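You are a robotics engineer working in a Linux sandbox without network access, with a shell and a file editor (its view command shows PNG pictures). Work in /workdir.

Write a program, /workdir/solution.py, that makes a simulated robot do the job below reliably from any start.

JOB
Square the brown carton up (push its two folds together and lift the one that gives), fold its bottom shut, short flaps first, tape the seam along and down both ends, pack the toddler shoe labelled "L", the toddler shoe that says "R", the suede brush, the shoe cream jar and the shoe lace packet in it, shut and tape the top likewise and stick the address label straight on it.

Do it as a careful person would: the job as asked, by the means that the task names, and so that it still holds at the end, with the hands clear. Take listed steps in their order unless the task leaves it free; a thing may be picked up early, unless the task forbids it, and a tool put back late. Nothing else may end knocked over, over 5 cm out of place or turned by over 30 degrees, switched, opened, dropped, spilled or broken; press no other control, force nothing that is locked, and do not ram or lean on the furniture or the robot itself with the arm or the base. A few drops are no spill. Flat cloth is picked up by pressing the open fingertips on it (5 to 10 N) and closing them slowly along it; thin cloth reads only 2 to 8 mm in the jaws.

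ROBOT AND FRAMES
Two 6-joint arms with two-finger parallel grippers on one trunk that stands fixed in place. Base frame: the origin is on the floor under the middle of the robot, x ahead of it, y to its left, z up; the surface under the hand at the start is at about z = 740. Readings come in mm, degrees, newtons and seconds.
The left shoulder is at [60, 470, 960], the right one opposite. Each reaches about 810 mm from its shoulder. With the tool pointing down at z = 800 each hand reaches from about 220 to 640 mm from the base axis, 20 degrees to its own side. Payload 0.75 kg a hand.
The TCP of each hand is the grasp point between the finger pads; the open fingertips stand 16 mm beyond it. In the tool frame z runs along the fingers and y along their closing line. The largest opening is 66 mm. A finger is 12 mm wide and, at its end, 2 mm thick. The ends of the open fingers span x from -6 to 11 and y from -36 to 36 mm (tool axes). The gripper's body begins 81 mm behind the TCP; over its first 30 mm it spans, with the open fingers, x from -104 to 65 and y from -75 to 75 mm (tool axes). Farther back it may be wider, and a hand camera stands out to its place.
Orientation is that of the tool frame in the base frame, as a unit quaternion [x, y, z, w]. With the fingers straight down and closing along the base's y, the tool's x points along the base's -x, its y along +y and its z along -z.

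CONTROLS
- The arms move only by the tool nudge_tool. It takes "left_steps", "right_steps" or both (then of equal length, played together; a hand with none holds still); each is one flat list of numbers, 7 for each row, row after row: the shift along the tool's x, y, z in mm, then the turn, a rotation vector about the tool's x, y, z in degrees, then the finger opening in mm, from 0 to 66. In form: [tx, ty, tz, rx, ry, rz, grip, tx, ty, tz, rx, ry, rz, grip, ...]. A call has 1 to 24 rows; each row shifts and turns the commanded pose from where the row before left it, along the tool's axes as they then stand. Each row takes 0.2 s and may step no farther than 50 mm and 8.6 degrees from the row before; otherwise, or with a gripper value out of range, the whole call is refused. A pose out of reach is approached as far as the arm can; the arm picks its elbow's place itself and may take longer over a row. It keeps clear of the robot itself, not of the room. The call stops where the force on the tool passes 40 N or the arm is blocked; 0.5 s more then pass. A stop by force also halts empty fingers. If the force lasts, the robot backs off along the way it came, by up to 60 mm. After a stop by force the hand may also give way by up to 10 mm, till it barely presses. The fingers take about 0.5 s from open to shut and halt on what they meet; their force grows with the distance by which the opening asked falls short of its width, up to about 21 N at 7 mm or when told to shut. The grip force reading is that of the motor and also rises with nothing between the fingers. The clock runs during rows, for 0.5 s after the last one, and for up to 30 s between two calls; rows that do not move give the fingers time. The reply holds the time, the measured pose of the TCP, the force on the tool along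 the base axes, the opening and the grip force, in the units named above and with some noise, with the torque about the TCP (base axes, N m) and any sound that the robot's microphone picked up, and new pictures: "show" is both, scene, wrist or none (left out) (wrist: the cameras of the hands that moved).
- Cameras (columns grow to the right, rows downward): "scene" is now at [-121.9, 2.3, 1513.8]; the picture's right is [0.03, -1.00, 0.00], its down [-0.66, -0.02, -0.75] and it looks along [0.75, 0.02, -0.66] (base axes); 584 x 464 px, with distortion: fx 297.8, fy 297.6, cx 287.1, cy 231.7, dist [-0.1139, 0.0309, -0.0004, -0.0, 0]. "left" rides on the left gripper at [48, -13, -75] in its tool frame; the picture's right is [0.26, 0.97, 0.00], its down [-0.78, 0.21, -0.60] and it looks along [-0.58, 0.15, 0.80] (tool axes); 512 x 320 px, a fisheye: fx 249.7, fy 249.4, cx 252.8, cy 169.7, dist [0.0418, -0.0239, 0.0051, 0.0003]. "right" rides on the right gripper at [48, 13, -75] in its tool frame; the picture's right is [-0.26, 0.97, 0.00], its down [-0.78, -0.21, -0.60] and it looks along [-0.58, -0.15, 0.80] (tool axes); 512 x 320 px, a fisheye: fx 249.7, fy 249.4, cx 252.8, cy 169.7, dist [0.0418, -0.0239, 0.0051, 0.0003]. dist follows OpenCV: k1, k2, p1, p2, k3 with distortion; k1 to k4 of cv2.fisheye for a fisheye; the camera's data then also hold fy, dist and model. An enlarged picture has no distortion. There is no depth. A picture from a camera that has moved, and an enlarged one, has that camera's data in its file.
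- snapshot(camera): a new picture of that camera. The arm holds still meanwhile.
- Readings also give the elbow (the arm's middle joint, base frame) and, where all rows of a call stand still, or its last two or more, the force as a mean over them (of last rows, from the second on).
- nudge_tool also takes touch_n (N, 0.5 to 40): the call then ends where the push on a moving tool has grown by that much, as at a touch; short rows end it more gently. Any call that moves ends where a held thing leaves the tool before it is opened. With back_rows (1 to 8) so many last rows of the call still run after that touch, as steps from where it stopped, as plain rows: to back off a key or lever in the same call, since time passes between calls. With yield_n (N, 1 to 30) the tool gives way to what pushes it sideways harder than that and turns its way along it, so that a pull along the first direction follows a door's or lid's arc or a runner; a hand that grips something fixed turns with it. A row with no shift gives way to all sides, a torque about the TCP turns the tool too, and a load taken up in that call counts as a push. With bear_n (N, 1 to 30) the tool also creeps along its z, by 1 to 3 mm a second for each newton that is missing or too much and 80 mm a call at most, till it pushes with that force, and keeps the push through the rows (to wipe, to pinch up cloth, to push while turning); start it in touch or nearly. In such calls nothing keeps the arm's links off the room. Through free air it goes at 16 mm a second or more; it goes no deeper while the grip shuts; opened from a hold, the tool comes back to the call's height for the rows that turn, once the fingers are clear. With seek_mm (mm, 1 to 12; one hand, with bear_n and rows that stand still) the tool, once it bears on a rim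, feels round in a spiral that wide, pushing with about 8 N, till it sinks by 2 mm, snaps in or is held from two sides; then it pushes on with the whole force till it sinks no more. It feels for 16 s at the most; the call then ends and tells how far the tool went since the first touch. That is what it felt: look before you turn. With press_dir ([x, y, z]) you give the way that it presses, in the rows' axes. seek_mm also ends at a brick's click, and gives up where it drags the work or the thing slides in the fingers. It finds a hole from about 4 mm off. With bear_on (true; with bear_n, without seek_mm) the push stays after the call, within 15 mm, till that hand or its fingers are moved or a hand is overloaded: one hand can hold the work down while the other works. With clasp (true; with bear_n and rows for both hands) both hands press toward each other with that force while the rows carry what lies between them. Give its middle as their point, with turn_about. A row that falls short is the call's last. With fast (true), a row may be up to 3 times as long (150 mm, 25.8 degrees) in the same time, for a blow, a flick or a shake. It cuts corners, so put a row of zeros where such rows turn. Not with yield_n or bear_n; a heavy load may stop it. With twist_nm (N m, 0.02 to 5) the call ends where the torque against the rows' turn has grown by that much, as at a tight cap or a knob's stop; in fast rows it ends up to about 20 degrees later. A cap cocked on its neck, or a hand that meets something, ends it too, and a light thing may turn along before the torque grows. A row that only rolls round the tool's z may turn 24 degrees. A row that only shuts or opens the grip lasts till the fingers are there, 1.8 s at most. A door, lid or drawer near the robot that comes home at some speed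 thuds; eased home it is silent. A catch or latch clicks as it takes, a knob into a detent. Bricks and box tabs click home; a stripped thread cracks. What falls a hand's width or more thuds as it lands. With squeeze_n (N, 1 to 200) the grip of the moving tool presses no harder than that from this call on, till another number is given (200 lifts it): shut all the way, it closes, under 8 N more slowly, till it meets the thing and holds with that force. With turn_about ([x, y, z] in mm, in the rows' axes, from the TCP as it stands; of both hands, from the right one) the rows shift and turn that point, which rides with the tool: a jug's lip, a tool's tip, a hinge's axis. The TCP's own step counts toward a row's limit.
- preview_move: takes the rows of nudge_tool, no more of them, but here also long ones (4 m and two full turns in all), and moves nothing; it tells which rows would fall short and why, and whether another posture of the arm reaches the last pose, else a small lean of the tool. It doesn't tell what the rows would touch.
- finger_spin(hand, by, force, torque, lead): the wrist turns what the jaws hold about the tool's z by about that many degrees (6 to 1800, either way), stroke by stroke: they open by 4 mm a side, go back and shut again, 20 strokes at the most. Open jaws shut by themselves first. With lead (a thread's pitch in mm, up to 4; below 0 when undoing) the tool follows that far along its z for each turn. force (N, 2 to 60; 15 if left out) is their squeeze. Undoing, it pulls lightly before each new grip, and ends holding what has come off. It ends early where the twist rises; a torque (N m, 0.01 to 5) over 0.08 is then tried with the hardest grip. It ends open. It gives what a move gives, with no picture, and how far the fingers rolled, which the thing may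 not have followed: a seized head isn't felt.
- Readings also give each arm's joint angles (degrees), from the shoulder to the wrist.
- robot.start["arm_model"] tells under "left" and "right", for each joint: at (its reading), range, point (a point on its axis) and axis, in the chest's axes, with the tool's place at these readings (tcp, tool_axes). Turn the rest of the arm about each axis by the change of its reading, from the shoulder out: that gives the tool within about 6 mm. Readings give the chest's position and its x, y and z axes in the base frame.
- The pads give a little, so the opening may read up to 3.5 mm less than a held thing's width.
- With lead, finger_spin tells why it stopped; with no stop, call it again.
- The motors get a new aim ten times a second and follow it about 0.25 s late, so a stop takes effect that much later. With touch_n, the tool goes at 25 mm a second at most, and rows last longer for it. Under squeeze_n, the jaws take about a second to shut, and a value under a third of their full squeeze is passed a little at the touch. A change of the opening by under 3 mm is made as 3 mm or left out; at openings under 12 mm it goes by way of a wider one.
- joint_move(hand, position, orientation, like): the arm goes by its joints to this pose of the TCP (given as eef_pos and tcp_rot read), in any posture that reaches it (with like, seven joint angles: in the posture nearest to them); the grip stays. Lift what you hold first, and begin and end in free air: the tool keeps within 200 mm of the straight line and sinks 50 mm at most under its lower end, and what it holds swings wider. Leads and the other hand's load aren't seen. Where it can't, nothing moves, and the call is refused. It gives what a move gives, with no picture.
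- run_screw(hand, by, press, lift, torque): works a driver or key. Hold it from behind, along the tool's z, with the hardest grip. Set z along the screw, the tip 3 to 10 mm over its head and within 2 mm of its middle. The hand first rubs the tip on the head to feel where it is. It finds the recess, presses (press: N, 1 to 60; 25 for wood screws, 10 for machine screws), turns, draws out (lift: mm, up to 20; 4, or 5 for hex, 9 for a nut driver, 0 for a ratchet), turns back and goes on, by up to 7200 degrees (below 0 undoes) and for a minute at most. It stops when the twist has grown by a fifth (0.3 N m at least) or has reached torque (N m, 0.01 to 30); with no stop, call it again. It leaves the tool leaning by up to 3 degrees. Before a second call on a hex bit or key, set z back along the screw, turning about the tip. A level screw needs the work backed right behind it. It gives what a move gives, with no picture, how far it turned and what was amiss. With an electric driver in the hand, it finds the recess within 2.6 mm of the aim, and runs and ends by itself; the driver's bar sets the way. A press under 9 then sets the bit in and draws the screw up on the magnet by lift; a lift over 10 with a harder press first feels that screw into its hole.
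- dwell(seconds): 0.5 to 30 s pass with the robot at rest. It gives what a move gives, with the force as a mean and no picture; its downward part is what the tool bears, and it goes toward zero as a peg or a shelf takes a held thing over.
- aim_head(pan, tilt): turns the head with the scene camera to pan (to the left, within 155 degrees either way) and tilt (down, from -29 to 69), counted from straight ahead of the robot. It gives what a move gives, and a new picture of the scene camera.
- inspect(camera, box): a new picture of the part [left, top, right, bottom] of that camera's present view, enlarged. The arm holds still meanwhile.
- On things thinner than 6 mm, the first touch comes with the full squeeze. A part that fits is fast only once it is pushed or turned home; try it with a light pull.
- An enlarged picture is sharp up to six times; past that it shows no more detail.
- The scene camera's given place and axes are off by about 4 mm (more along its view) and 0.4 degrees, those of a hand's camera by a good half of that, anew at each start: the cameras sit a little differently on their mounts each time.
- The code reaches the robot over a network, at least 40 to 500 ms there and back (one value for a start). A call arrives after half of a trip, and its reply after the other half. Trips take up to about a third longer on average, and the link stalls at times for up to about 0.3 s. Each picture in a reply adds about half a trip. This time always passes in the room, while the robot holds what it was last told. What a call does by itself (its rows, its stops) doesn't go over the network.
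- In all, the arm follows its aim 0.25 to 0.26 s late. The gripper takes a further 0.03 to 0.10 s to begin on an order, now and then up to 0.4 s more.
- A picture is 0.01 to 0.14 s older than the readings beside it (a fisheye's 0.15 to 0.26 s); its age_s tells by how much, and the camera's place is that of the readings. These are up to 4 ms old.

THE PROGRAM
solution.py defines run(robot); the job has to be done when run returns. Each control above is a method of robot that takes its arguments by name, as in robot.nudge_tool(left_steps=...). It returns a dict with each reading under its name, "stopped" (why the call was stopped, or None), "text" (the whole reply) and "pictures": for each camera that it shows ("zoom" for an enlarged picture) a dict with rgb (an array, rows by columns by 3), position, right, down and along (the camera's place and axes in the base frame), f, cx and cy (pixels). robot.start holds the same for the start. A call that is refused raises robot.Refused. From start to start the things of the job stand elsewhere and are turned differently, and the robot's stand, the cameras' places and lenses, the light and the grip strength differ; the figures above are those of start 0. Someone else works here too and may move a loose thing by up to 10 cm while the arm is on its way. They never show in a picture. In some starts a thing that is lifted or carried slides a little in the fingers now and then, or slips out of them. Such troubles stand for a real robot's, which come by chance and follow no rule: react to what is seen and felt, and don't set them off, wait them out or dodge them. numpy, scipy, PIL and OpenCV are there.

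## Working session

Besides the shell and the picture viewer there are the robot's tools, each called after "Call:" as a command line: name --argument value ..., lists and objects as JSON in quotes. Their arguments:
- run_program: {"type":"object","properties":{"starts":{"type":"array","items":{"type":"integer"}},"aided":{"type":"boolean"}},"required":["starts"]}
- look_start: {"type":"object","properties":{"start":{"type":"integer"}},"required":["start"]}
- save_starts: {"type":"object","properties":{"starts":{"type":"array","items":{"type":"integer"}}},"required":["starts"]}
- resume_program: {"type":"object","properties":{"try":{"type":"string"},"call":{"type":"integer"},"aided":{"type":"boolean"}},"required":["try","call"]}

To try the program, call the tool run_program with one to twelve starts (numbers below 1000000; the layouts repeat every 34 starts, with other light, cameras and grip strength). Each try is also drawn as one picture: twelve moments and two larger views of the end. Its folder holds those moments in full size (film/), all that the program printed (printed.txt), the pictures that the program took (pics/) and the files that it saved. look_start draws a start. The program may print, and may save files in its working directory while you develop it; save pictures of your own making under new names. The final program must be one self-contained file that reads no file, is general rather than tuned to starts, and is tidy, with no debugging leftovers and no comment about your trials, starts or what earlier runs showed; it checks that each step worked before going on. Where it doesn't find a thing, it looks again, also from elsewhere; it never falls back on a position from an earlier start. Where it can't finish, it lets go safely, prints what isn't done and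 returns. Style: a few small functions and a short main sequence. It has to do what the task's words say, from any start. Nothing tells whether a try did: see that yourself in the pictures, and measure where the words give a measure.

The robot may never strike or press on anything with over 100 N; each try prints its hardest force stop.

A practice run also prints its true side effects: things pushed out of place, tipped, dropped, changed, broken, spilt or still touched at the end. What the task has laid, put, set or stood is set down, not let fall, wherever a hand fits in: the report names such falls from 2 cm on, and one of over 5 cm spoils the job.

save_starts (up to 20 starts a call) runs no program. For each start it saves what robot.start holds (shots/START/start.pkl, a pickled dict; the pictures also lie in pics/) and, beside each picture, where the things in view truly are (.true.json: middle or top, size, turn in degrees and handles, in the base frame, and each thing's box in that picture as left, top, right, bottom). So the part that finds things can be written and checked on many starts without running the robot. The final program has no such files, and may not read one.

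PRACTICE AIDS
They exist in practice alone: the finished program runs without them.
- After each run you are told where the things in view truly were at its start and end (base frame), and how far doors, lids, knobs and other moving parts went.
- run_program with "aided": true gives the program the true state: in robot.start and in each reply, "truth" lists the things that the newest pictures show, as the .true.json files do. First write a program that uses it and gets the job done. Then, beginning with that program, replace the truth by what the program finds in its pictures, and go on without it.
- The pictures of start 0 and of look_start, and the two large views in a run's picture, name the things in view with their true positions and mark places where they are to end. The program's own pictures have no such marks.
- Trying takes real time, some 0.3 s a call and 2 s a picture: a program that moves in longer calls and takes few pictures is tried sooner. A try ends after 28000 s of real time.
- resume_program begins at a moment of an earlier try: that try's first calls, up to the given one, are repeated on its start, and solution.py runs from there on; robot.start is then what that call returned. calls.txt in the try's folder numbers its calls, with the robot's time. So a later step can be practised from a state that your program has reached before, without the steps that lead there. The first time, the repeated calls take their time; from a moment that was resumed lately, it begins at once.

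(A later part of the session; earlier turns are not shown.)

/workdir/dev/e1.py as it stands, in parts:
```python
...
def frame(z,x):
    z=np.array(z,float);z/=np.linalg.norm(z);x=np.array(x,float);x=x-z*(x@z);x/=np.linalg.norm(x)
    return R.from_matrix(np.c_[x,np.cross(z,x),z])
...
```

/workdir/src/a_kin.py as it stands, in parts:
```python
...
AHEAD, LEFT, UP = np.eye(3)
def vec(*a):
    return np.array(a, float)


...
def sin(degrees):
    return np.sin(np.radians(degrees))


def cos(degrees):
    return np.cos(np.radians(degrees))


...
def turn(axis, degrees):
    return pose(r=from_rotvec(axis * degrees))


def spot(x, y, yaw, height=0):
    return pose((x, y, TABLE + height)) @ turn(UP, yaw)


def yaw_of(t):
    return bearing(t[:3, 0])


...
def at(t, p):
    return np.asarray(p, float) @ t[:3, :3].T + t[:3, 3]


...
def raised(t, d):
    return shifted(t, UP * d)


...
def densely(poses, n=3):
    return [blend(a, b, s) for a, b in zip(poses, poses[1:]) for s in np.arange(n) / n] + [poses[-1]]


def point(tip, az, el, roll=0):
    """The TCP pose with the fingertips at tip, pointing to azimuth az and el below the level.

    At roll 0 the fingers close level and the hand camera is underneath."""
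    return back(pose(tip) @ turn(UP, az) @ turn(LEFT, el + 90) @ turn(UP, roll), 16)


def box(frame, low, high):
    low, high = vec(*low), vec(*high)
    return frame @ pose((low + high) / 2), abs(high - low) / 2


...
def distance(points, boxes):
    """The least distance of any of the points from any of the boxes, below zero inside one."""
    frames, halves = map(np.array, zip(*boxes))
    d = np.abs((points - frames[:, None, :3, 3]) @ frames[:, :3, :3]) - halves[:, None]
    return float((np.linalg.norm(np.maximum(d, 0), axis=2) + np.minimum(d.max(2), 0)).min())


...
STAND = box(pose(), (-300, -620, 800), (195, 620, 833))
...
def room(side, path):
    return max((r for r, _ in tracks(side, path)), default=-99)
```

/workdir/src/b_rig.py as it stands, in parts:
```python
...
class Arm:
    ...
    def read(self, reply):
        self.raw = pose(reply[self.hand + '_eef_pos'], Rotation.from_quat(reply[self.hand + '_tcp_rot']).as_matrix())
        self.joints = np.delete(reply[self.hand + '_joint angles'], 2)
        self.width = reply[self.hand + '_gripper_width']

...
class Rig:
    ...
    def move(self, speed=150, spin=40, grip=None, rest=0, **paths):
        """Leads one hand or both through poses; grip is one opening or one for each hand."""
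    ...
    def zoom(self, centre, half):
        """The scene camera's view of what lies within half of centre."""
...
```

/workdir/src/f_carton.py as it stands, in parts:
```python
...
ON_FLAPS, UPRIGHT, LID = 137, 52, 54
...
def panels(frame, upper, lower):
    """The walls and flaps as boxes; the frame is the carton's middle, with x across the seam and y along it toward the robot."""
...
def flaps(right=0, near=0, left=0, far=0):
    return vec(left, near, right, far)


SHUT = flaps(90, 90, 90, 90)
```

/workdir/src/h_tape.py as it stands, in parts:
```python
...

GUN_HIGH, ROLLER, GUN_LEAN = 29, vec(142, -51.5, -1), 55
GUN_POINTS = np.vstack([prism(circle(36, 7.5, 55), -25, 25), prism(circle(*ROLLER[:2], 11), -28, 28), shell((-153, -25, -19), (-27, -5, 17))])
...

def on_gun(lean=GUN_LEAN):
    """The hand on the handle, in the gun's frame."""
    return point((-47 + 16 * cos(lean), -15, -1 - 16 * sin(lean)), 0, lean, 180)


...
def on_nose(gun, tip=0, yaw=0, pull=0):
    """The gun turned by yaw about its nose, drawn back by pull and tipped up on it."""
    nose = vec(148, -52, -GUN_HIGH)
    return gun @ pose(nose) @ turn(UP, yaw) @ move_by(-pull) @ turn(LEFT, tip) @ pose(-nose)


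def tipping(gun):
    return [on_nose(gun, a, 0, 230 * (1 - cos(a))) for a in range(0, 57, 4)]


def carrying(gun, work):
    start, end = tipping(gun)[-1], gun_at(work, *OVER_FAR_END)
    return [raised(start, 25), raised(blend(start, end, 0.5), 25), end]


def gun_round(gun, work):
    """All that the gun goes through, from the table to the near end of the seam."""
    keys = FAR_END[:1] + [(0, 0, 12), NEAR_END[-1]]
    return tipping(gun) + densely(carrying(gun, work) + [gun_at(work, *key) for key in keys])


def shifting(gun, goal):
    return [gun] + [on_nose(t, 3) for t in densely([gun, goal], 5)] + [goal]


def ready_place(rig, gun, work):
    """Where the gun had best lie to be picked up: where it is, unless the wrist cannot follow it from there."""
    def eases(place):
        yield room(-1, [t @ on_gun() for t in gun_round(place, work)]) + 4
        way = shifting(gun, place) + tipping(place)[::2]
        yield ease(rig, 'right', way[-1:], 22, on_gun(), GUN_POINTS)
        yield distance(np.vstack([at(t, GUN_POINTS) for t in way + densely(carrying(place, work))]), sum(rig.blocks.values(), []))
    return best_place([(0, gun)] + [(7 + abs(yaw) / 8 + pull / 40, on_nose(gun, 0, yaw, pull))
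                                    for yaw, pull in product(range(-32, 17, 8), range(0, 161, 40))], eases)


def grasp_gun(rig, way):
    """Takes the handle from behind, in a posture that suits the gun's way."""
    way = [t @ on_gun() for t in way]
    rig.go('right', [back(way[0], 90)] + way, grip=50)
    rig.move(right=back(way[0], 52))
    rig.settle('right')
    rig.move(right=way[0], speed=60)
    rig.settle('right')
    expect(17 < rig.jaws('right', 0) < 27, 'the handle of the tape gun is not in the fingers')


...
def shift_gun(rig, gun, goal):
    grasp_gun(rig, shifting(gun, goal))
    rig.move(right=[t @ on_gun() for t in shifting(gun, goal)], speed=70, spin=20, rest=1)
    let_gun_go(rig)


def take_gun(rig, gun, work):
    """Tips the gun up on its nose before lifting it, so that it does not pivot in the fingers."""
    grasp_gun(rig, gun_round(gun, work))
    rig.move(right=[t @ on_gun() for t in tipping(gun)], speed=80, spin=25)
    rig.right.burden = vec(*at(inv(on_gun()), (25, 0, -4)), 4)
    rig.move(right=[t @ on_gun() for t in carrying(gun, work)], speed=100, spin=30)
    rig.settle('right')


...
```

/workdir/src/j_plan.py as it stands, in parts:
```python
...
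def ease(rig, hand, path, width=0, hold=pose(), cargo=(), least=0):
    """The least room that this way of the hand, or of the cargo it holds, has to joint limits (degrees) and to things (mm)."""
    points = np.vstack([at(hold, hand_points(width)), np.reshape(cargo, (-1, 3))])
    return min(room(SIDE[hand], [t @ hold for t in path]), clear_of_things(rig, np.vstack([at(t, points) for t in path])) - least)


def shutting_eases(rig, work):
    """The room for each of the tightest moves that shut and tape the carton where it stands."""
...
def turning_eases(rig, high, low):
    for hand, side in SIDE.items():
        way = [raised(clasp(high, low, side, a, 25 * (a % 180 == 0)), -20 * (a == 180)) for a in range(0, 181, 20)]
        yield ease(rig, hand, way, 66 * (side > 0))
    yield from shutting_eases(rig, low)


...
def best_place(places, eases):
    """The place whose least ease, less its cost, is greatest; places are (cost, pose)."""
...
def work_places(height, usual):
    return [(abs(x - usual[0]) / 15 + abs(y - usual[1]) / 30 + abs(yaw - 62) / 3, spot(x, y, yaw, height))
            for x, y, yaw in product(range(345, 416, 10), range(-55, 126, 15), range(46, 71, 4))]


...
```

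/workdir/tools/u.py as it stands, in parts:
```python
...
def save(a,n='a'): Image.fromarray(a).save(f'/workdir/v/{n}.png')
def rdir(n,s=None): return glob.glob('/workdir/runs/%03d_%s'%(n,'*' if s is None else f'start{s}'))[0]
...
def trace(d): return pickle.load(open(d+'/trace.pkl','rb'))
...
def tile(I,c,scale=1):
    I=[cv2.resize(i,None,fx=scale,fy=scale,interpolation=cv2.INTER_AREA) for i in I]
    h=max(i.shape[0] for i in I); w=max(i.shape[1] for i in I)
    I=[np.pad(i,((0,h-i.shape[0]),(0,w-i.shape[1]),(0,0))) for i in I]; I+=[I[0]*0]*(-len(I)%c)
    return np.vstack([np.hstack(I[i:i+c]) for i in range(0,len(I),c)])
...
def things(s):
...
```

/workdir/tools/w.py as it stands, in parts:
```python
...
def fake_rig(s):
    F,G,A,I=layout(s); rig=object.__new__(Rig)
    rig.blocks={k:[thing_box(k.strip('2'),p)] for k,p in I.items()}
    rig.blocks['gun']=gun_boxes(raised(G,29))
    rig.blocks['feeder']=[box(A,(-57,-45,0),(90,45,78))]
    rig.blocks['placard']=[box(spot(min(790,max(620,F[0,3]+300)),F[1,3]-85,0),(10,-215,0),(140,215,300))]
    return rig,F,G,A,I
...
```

```bash
cd /workdir && python3 - <<'E'
import re
p='src/h_tape.py'; s=open(p).read()
s=s.replace('''GUN_HIGH, ROLLER, GUN_LEAN = 29, vec(142, -51.5, -1), 55''','''GUN_HIGH, ROLLER, GUN_LEAN, STEEP = 29, vec(142, -51.5, -1), 55, 82''')
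s=s.replace('''        way = shifting(gun, place) + tipping(place)[::2]
        yield ease(rig, 'right', way[-1:], 22, on_gun(), GUN_POINTS)
        yield distance(np.vstack([at(t, GUN_POINTS) for t in way + densely(carrying(place, work))]), sum(rig.blocks.values(), []))
''','''        way = shifting(gun, place)
        yield 15 if place is gun else room(-1, [t @ on_gun(STEEP) for t in way])
        way += tipping(place)[::2] + densely(carrying(place, work))
        yield distance(np.vstack([at(t, GUN_POINTS) for t in way]), [STAND] + sum(rig.blocks.values(), [])) + 6
''')
s=s.replace('''def grasp_gun(rig, way):
    """Takes the handle from behind, in a posture that suits the gun's way."""
    way = [t @ on_gun() for t in way]''','''def grasp_gun(rig, way):
    """Takes the handle in a posture that suits the hand's whole way."""''')
s=s.replace('''    grasp_gun(rig, shifting(gun, goal))
    rig.move(right=[t @ on_gun() for t in shifting(gun, goal)], speed=70, spin=20, rest=1)''','''    way = [t @ on_gun(STEEP) for t in shifting(gun, goal)]
    grasp_gun(rig, way)
    rig.move(right=way, speed=70, spin=20, rest=1)''')
s=s.replace("grasp_gun(rig, gun_round(gun, work))","grasp_gun(rig, [t @ on_gun() for t in gun_round(gun, work)])")
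open(p,'w').write(s)
E
cat > tools/w3.py <<'E'
exec(open('/workdir/tools/w.py').read().split("if __name__=='__main__':\n  for s in map")[0])
f=lambda t:'(%d %d %d)'%(t[0,3],t[1,3],round(yaw_of(t)))
for s in map(int,sys.argv[1:] or range(34)):
    rig,F,G,A,I=fake_rig(s); G=raised(G,29); t0=time.time()
    rig.blocks['placard']=[box(spot(min(790,max(620,F[0,3]+300)),F[1,3]-85,0)@turn(LEFT,26),(0,-225,-60),(150,225,320))]
    W=best_place(work_places(ON_FLAPS,(375,5)),lambda w:shutting_eases(rig,w))
    U=best_place(work_places(UPRIGHT,W[:2,3]),lambda w:turning_eases(rig,W,w))
    del rig.blocks['gun']; o=[]
    for w,low in ((W,flaps()),(U,SHUT)):
        rig.blocks['carton']=panels(w,SHUT,low); t1=time.time()
        R=ready_place(rig,G,w); way=shifting(G,R)+tipping(R)[::2]+densely(carrying(R,w))
        o+=[f(w),'=' if R is G else f(R)+' sh%d'%room(-1,[t@on_gun(STEEP) for t in shifting(G,R)]),'room %d'%room(-1,[t@on_gun() for t in gun_round(R,w)]),'clear %d'%distance(np.vstack([at(t,GUN_POINTS) for t in way]),[STAND]+sum(rig.blocks.values(),[])),'%.0fs |'%(time.time()-t1)]
    print(s,'gun',f(G),*o,flush=True)
E
(python3 tools/w3.py $(seq 0 16) > /tmp/o1 2>&1 &) ; python3 tools/w3.py $(seq 17 33) > /tmp/o2 2>&1; sleep 5; cat /tmp/o1 /tmp/o2
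```

```text
0 gun (478 -304 5) (375 -10 62) = room 6 clear 27 0s | (375 -10 62) = room 6 clear 32 0s |
1 gun (505 -348 5) (375 -10 62) = room 1 clear 35 0s | (375 -10 62) = room 1 clear 39 0s |
2 gun (359 -308 5) (375 -10 62) = room 9 clear 11 0s | (375 -10 62) = room 9 clear 14 0s |
3 gun (439 -336 5) (375 -10 62) = room 3 clear 24 0s | (375 -10 62) = room 3 clear 29 0s |
4 gun (393 -325 5) (375 -10 62) = room 6 clear 17 0s | (375 -10 62) = room 6 clear 23 0s |
5 gun (455 -198 5) (365 20 62) = room 10 clear 20 0s | (375 20 62) = room 13 clear 21 0s |
6 gun (443 -360 16) (375 -10 58) (445 -338 8) sh-8 room 1 clear 29 0s | (375 -10 62) (445 -338 8) sh-8 room 1 clear 30 0s |
7 gun (455 -198 5) (365 20 62) = room 10 clear 20 0s | (375 20 62) = room 13 clear 21 0s |
8 gun (505 -248 5) (375 -10 62) = room 3 clear 27 0s | (375 -10 62) = room 10 clear 32 0s |
9 gun (505 -248 5) (375 -10 62) = room 3 clear 27 0s | (375 -10 62) = room 10 clear 32 0s |
10 gun (455 -398 5) (375 -10 62) = room -5 clear 31 0s | (375 -25 62) = room -5 clear 34 0s |
11 gun (505 -248 5) (375 -10 62) = room 3 clear 27 0s | (375 -10 62) = room 10 clear 32 0s |
12 gun (455 -298 5) (375 -10 62) = room 7 clear 24 0s | (375 -10 62) = room 7 clear 29 0s |
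13 gun (455 -248 5) (375 -10 62) = room 11 clear 20 0s | (375 -10 62) = room 10 clear 25 0s |
14 gun (455 -298 5) (375 -10 62) = room 7 clear 24 0s | (375 -10 62) = room 7 clear 29 0s |
15 gun (435 -322 5) (375 -10 62) = room 5 clear 23 0s | (375 -10 62) = room 5 clear 28 0s |
16 gun (403 -382 5) (375 -10 62) = room -2 clear 16 0s | (375 -25 62) = room -2 clear 16 0s |
17 gun (587 -212 -2) (375 -10 62) (461 -245 6) sh22 room 10 clear 21 0s | (375 -10 62) (507 -209 -2) sh22 room 9 clear 29 0s |
18 gun (464 -392 5) (375 -10 62) (470 -371 -3) sh0 room 5 clear 31 0s | (375 -40 62) (470 -371 -3) sh0 room 5 clear 33 0s |
19 gun (431 -382 12) (375 -10 62) (435 -360 4) sh-9 room 1 clear 26 0s | (375 -25 62) (435 -360 4) sh-9 room 1 clear 29 0s |
20 gun (490 -275 5) (375 -10 62) = room 8 clear 27 0s | (375 -10 62) = room 8 clear 31 0s |
21 gun (458 -358 11) (375 -10 62) (462 -336 3) sh-1 room 4 clear 28 0s | (375 -25 62) (462 -336 3) sh-1 room 4 clear 31 0s |
22 gun (420 -327 5) (375 -10 62) = room 4 clear 21 0s | (375 -10 62) = room 4 clear 26 0s |
23 gun (455 -298 5) (375 -10 62) = room 7 clear 24 0s | (375 -10 62) = room 7 clear 29 0s |
24 gun (428 -327 5) (375 -10 62) = room 4 clear 22 0s | (375 -10 62) = room 4 clear 27 0s |
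25 gun (436 -366 5) (375 -10 62) = room 0 clear 26 0s | (375 -10 62) = room 0 clear 31 0s |
26 gun (386 -211 5) (365 20 62) = room 10 clear 11 0s | (375 20 62) = room 13 clear 17 0s |
27 gun (418 -230 12) (375 5 62) = room 8 clear 14 0s | (375 5 62) = room 9 clear 21 0s |
28 gun (474 -173 -8) (365 20 62) = room 8 clear 15 0s | (375 20 62) = room 13 clear 15 0s |
29 gun (456 -154 -1) (365 35 62) = room 6 clear 0 0s | (365 35 62) = room 11 clear 4 0s |
30 gun (455 -298 5) (375 -10 62) = room 7 clear 24 0s | (375 -10 62) = room 7 clear 29 0s |
31 gun (427 -278 6) (375 -10 62) = room 8 clear 18 0s | (375 -10 62) = room 8 clear 24 0s |
32 gun (468 -286 13) (375 -10 62) = room 2 clear 25 0s | (375 -10 62) = room 2 clear 30 0s |
33 gun (455 -298 5) (375 -10 62) = room 7 clear 24 0s | (375 -10 62) = room 7 clear 29 0s |
```

```bash
cd /workdir && python3 - <<'E'
p='src/h_tape.py'; s=open(p).read()
s=s.replace('''GUN_HIGH, ROLLER, GUN_LEAN, STEEP = 29, vec(142, -51.5, -1), 55, 82''','''GUN_HIGH, ROLLER, GUN_LEAN = 29, vec(142, -51.5, -1), 55''')
s=s.replace('''def shifting(gun, goal):
    return [gun] + [on_nose(t, 3) for t in densely([gun, goal], 5)] + [goal]
''','''def shifting(gun, goal):
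    """The hand's way as it draws the gun over the table on its nose."""
    way = [gun] + [on_nose(t, 3) for t in densely([gun, goal], 5)] + [goal]
    return max(([t @ on_gun(lean) for t in way] for lean in (GUN_LEAN, 42, 80)), key=lambda way: min(room(-1, way), 12))
''')
s=s.replace('''        way = shifting(gun, place)
        yield 15 if place is gun else room(-1, [t @ on_gun(STEEP) for t in way])
        way += tipping(place)[::2] + densely(carrying(place, work))
''','''        yield 15 if place is gun else room(-1, shifting(gun, place)) + 4
        way = densely([gun, place]) + tipping(place)[::2] + densely(carrying(place, work))
''')
s=s.replace("way = [t @ on_gun(STEEP) for t in shifting(gun, goal)]","way = shifting(gun, goal)")
open(p,'w').write(s)
p='tools/w3.py'; s=open(p).read()
s=s.replace("way=shifting(G,R)+","way=densely([G,R])+").replace("room(-1,[t@on_gun(STEEP) for t in shifting(G,R)])","room(-1,shifting(G,R))")
open(p,'w').write(s)
E
(python3 tools/w3.py 1 3 6 10 16 17 > /tmp/o1 2>&1 &) ; python3 tools/w3.py 18 19 21 25 32 > /tmp/o2 2>&1; sleep 5; cat /tmp/o1 /tmp/o2
```

```text
1 gun (505 -348 5) (375 -10 62) (521 -307 -11) sh14 room 11 clear 33 0s | (375 -10 62) (521 -307 -11) sh14 room 10 clear 37 0s |
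3 gun (439 -336 5) (375 -10 62) = room 3 clear 24 0s | (375 -10 62) = room 3 clear 29 0s |
6 gun (443 -360 16) (375 -10 58) (366 -349 8) sh-5 room 3 clear 19 0s | (375 -10 62) (366 -349 8) sh-5 room 3 clear 21 0s |
10 gun (455 -398 5) (375 -10 62) (461 -377 -3) sh4 room 4 clear 30 0s | (375 -25 62) (461 -377 -3) sh4 room 4 clear 33 0s |
16 gun (403 -382 5) (375 -10 62) (419 -341 -11) sh11 room 11 clear 20 0s | (375 -25 62) (419 -341 -11) sh11 room 9 clear 23 0s |
17 gun (587 -212 -2) (375 -10 62) (461 -245 6) sh20 room 10 clear 21 0s | (375 -10 62) (507 -209 -2) sh18 room 9 clear 29 0s |
18 gun (464 -392 5) (375 -10 62) (470 -371 -3) sh5 room 5 clear 31 0s | (375 -40 62) (470 -371 -3) sh5 room 5 clear 33 0s |
19 gun (431 -382 12) (375 -10 62) (435 -360 4) sh-5 room 1 clear 26 0s | (375 -25 62) (435 -360 4) sh-5 room 1 clear 29 0s |
21 gun (458 -358 11) (375 -10 62) (462 -336 3) sh3 room 4 clear 28 0s | (375 -25 62) (462 -336 3) sh3 room 4 clear 31 0s |
25 gun (436 -366 5) (375 -10 62) (452 -325 -11) sh11 room 11 clear 24 0s | (375 -10 62) (452 -325 -11) sh11 room 10 clear 29 0s |
32 gun (468 -286 13) (375 -10 62) = room 2 clear 25 0s | (375 -10 62) = room 2 clear 30 0s |
```

```bash
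cd /workdir && python3 - <<'E'
p='src/h_tape.py'; s=open(p).read()
s=s.replace('''def on_gun(lean=GUN_LEAN):
    """The hand on the handle, in the gun's frame."""
    return point((-47 + 16 * cos(lean), -15, -1 - 16 * sin(lean)), 0, lean, 180)''','''def on_gun(lean=GUN_LEAN, roll=180):
    """The hand on the handle, in the gun's frame."""
    return point((-47 + 16 * cos(lean), -15, -1 - 16 * sin(lean)), 0, lean, roll)''')
s=s.replace("return max(([t @ on_gun(lean) for t in way] for lean in (GUN_LEAN, 42, 80)), key=lambda way: min(room(-1, way), 12))","return [t @ on_gun(85, 0) for t in way]")
open(p,'w').write(s)
E
(python3 tools/w3.py 1 3 6 10 16 17 > /tmp/o1 2>&1 &) ; python3 tools/w3.py 18 19 21 25 32 > /tmp/o2 2>&1; sleep 5; cat /tmp/o1 /tmp/o2
```

```text
1 gun (505 -348 5) (375 -10 62) (521 -307 -11) sh31 room 11 clear 33 0s | (375 -10 62) (521 -307 -11) sh31 room 10 clear 37 0s |
3 gun (439 -336 5) (375 -10 62) = room 3 clear 24 0s | (375 -10 62) = room 3 clear 29 0s |
6 gun (443 -360 16) (375 -10 58) (460 -297 -8) sh23 room 16 clear 26 0s | (375 -10 62) (460 -297 -8) sh23 room 10 clear 28 0s |
10 gun (455 -398 5) (375 -10 62) (471 -357 -11) sh24 room 11 clear 29 0s | (375 -25 62) (471 -357 -11) sh24 room 9 clear 33 0s |
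16 gun (403 -382 5) (375 -10 62) (419 -341 -11) sh18 room 11 clear 20 0s | (375 -25 62) (419 -341 -11) sh18 room 9 clear 23 0s |
17 gun (587 -212 -2) (375 -10 62) (461 -245 6) sh21 room 10 clear 21 0s | (375 -10 62) (507 -209 -2) sh21 room 9 clear 29 0s |
18 gun (464 -392 5) (375 -10 62) (480 -351 -11) sh25 room 11 clear 30 0s | (375 -40 62) (480 -351 -11) sh25 room 9 clear 32 0s |
19 gun (431 -382 12) (375 -10 62) (452 -320 -12) sh21 room 11 clear 24 0s | (375 -25 62) (442 -339 -4) sh21 room 9 clear 28 0s |
21 gun (458 -358 11) (375 -10 62) (470 -316 -5) sh25 room 11 clear 26 0s | (375 -25 62) (470 -316 -5) sh25 room 9 clear 30 0s |
25 gun (436 -366 5) (375 -10 62) (452 -325 -11) sh22 room 11 clear 24 0s | (375 -10 62) (452 -325 -11) sh22 room 10 clear 29 0s |
32 gun (468 -286 13) (375 -10 62) = room 2 clear 25 0s | (375 -10 62) = room 2 clear 30 0s |
```

```bash
cd /workdir; python3 -c "
exec(open('/workdir/tools/u.py').read())
T=things(12)
for n in T:
    if 'label' in n or 'feeder' in n or 'disp' in n: print(T[n])
"; python3 tools/tv.py 73 12 408 425
```

```text
{'name': 'address label', 'centre': [511.0, -450.0, 815.0], 'size': [76.0, 114.0, 0.0], 'yaw': -90.0, 'tilt': 0, 'foot_top_z': [814.0, 816.0], 'box': [435, 240, 473, 272]}
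408 dwell as_main/_run_code/mark |l [491 164 974] off [0 0 7] F [4 -1 -2] q3 72 q5 -87 |r [297 -490 1075] off [-1 0 3] F [1 1 -4] q3 114 q5 85   
409 aim_h _run_code/true_things Ft=90 Kb=90 Kt=90 Lt=90 Lw=88 Rt=90 [350, -96, 792] y153 t90  
410 inspe true_things/zoom Ft=90 Kb=90 Kt=90 Lt=90 Lw=88 Rt=90 [350, -96, 792] y153 t90  
411 joint take_label/go/swing |r [487 -659 1009] off [0 0 -2] F [2 2 2] q3 123 q5 3   
412 joint take_label/go/swing |r [420 -520 915] off [0 0 0] F [1 0 3] q3 132 q5 -79   
413 nudge take_label |r [427 -513 824] off [1 0 1] F [-4 3 3] q3 128 q5 -79   
414 nudge take_label/settle   
415 nudge take_label/settle   
416 nudge take_label |r [462 -478 817] off [-1 -1 1] F [-4 1 4] q3 125 q5 -77   
417 nudge take_label/settle   
418 nudge take_label/settle   
419 nudge take_label/jaws   
420 nudge take_label |r [437 -478 823] off [1 0 3] F [5 -2 -7] q3 130 q5 -79   
421 nudge take_label |r [351 -80 927] off [ 41 -141 3] F [-3 -4 3] q3 148 q5 -64   
422 nudge take_label   
423 inspe _run_code/zoom Fb=90 Ft=90 Kt=90 Lt=90 Lw=88 Rt=90 [350, -96, 792] y153 t90  
424 nudge lay_label |r [351 -80 909] off [1 0 1] F [-2 -6 4] q3 122 q5 -64   
425 nudge lay_label |r [344 -77 856] off [2 0 2] F [-1 -6 5] q3 121 q5 -66   
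```

```bash
cd /workdir && grep -l "label" dev/*.py; cat dev/j8.py; cat dev/k2.py; ls runs/073_start12/pics | tail -8
```

```text
dev/m.py
dev/p2.py
dev/s1.py
dev/t.py
dev/until.py
RHO = 52
def on_gun(rho=None):
    rho = rho or RHO
    return pose((0, 0, 0)) @ point((-45 + 12 * np.cos(np.radians(rho)), -15, -1 - 12 * np.sin(np.radians(rho))), 0, rho, 180)

def gun_at(W, s, h, phi, t=0):
    c, n = np.cos(np.radians(phi)), np.sin(np.radians(phi))
    x, y = vec(0, -n, -c), vec(0, -c, n)
    return W @ pose((t, s, 54 + h), np.c_[x, y, np.cross(x, y)]) @ pose((-142, 51.5, 1))

def gunrel(g, tag=''):
    for t in g.truth('tape'):
        if 'gun' in t['name']:
            I = inv(g.R.tcp @ inv(on_gun()))
            c, h = at(I, t['centre']), at(I, t['handles'][0])
            log('    gun', tag, t['centre'], t['yaw'], t['tilt'], 'dev', c, h - (-94, -17, 0), 'nose', c + 1.5 * (c - h + (-94, -17, 0)))
        else: log('    ', t)

def take_gun(g, G, W):
    def tilted(a, yaw):
        k = pose(r=turn(UP, yaw)) @ pose(r=G[:3, :3]) @ pose(r=turn((0, 1, 0), a))
        k = shifted(k, at(G, (-45, -15, 0)) - at(k, (-45, -15, 0)))
        return shifted(k, UP * (TABLE - at(k, (150, 0, -29))[2]))
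    T = G @ on_gun()
    up = [tilted(a, -50 * a / 62) @ on_gun() for a in np.linspace(0, 62, 21)]
    end = gun_at(W, -190, 40, 12) @ on_gun()
    mid = shifted(tilted(75, -70) @ on_gun(), vec(0, 0, 30))
    way = [shifted(up[-1], UP * 20), mid, end]
    go(g, 'right', [shifted(T, UP * 90), T] + up + [blend(a, b, s) for a, b in zip(way, way[1:]) for s in (0, .25, .5, .75)])
    g.move(right=shifted(T, UP * 35), grip=45); g.settle('right')
    g.move(right=T, speed=60, rest=1); g.settle('right'); g.say('right')
    g.jaws('right', 0, rest=2, show='scene'); g.say('right'); gunrel(g)
    g.move(right=up, speed=80, spin=25, rest=1, show='scene'); g.say('right'); gunrel(g)
    g.move(right=way, speed=100, spin=30, rest=1, show='scene'); g.settle('right'); g.say('right'); gunrel(g)

def main(g):
    W = standing(381, -7, 56); note(g, W)
    T = lambda s, h, phi, t=0: gun_at(W, s, h, phi, t) @ on_gun()
    look = lambda s, h=0: g.zoom(at(W, (0, s, 54 + h)), 90)
    def step(*keys, speed=30):
        g.move(right=[T(*k) for k in keys], speed=speed, spin=20, rest=1, show='scene'); roller(g, W, keys[-1])
    step((60, 4, 20), (122, 4, 28), (160, 10, 38), speed=40)
    step((162, -18, 58)); look(120, -20)
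    step((102, -20, 60)); look(120, -20)
    step((102, -60, 60)); look(120, -40)
    g.mark('down')
    step((140, -58, 60), (144, -78, 50)); look(120, -40)
    step((140, -80, 25)); look(120, -40)
    step((175, -70, 25), (170, 30, 10), (60, 60, 10), speed=80); look(90, -20); flaps(g)
451_zoom.json
451_zoom.png
453_scene.json
453_scene.png
454_zoom.json
454_zoom.png
467_zoom.json
467_zoom.png
```

```bash
cd /workdir && python3 - <<'E'
exec(open('/workdir/tools/u.py').read())
d=rdir(73,12)
I=[np.array(Image.open(d+'/pics/'+f).convert('RGB')) for f in ('454_zoom.png','467_zoom.png')]
fs=sorted(glob.glob(d+'/film/*'))
print(fs[-3:],[i.shape for i in I])
save(tile(I,2,0.9))
T=trace(d)
for e in T[-4:]:
    for t in e['r'].get('truth',[]):
        if 'label' in t['name'] or 'tape' in t['name']: print(e['n'],t)
E
grep -n -B2 -A22 "label" dev/p2.py | head -60
```

```text
['/workdir/runs/073_start12/film/09_656s.png', '/workdir/runs/073_start12/film/10_767s.png', '/workdir/runs/073_start12/film/11_818s.png'] [(462, 584, 3), (462, 584, 3)]
422 {'name': 'address label', 'centre': [402.0, -77.0, 908.0], 'size': [76.0, 114.0, 0.0], 'yaw': -117.0, 'tilt': 27, 'foot_top_z': [886.0, 930.0]}
423 {'name': 'address label', 'centre': [402.0, -77.0, 908.0], 'size': [76.0, 114.0, 0.0], 'yaw': -117.0, 'tilt': 27, 'foot_top_z': [886.0, 930.0]}
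424 {'name': 'address label', 'centre': [402.0, -76.0, 890.0], 'size': [76.0, 114.0, 0.0], 'yaw': -117.0, 'tilt': 29, 'foot_top_z': [866.0, 913.0]}
425 {'name': 'address label', 'centre': [400.0, -75.0, 853.0], 'size': [76.0, 114.0, 0.0], 'yaw': -117.0, 'tilt': 9, 'foot_top_z': [845.0, 862.0]}
114-    g.move(right=shifted(back(g.R.aim, 30), -W[:3, 0] * 90))
115-
116:def on_label(az=45, el=8, roll=90):
117-    return point((-37, -17, 0), az, el, roll)
118-
119:def take_label(g, A, W):
120:    H = on_label(roll=g.mem.get('roll', 90))
121-    T = A @ H
122-    go(g, 'right', [raised(back(T, 60), 90), back(T, 50), T, raised(back(T, 30), 60)])
123-    g.move(right=back(T, 50), grip=26, rest=1); g.settle('right'); g.snap('right')
124-    g.move(right=T, speed=50, rest=1); g.settle('right'); g.snap('right'); g.say('right')
125:    g.jaws('right', 0, rest=2, show='both'); g.say('right'); g.tell('label')
126:    g.move(right=shifted(T, -A[:3, 0] * 25 + UP * 6), speed=25, rest=1, show='both'); g.say('right'); g.tell('label')
127:    g.move(right=shifted(T, -A[:3, 0] * 50 + UP * 60), speed=50, rest=1, show='both'); g.say('right'); g.tell('label'); log(g.truth('address'))
128-    g.zoom(at(g.R.tcp @ inv(H), (0, 0, 0)), 90)
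129-    return H
```

View /workdir/v/a.png

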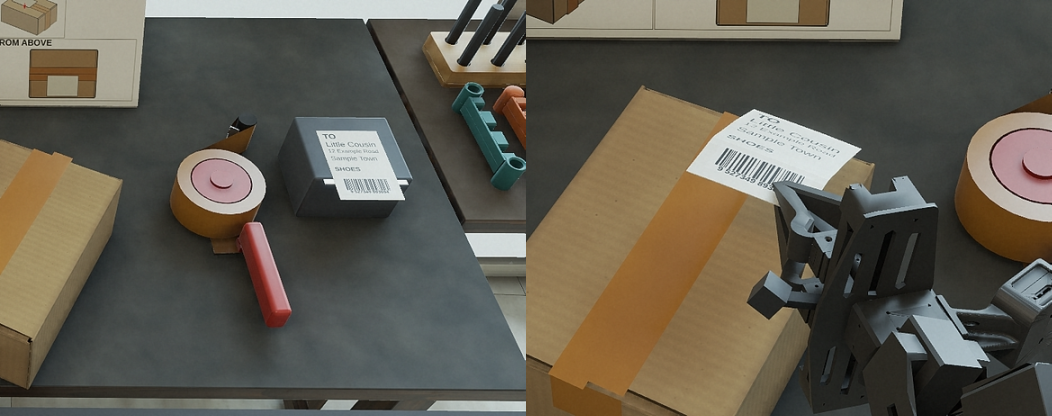

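```bash
cd /workdir; ls runs/002_start1/pics runs/004_start7/pics | head -40
```

```text
runs/002_start1/pics:
000_left.json
000_left.png
000_right.json
000_right.png
000_scene.json
000_scene.png

runs/004_start7/pics:
000_left.json
000_left.png
000_right.json
000_right.png
000_scene.json
000_scene.png
004_scene.json
004_scene.png
005_zoom.json
005_zoom.png
006_zoom.json
006_zoom.png
007_zoom.json
007_zoom.png
008_zoom.json
008_zoom.png
009_zoom.json
009_zoom.png
010_zoom.json
010_zoom.png
011_zoom.json
011_zoom.png
012_zoom.json
012_zoom.png
```

```bash
cd /workdir && python3 - <<'E'
exec(open('/workdir/tools/u.py').read())
d=rdir(4,7)
I=[np.array(Image.open(f).convert('RGB')) for f in sorted(glob.glob(d+'/pics/*zoom.png'))[:4]]
save(tile(I,4,0.55))
E
```

```text
(no output)
```

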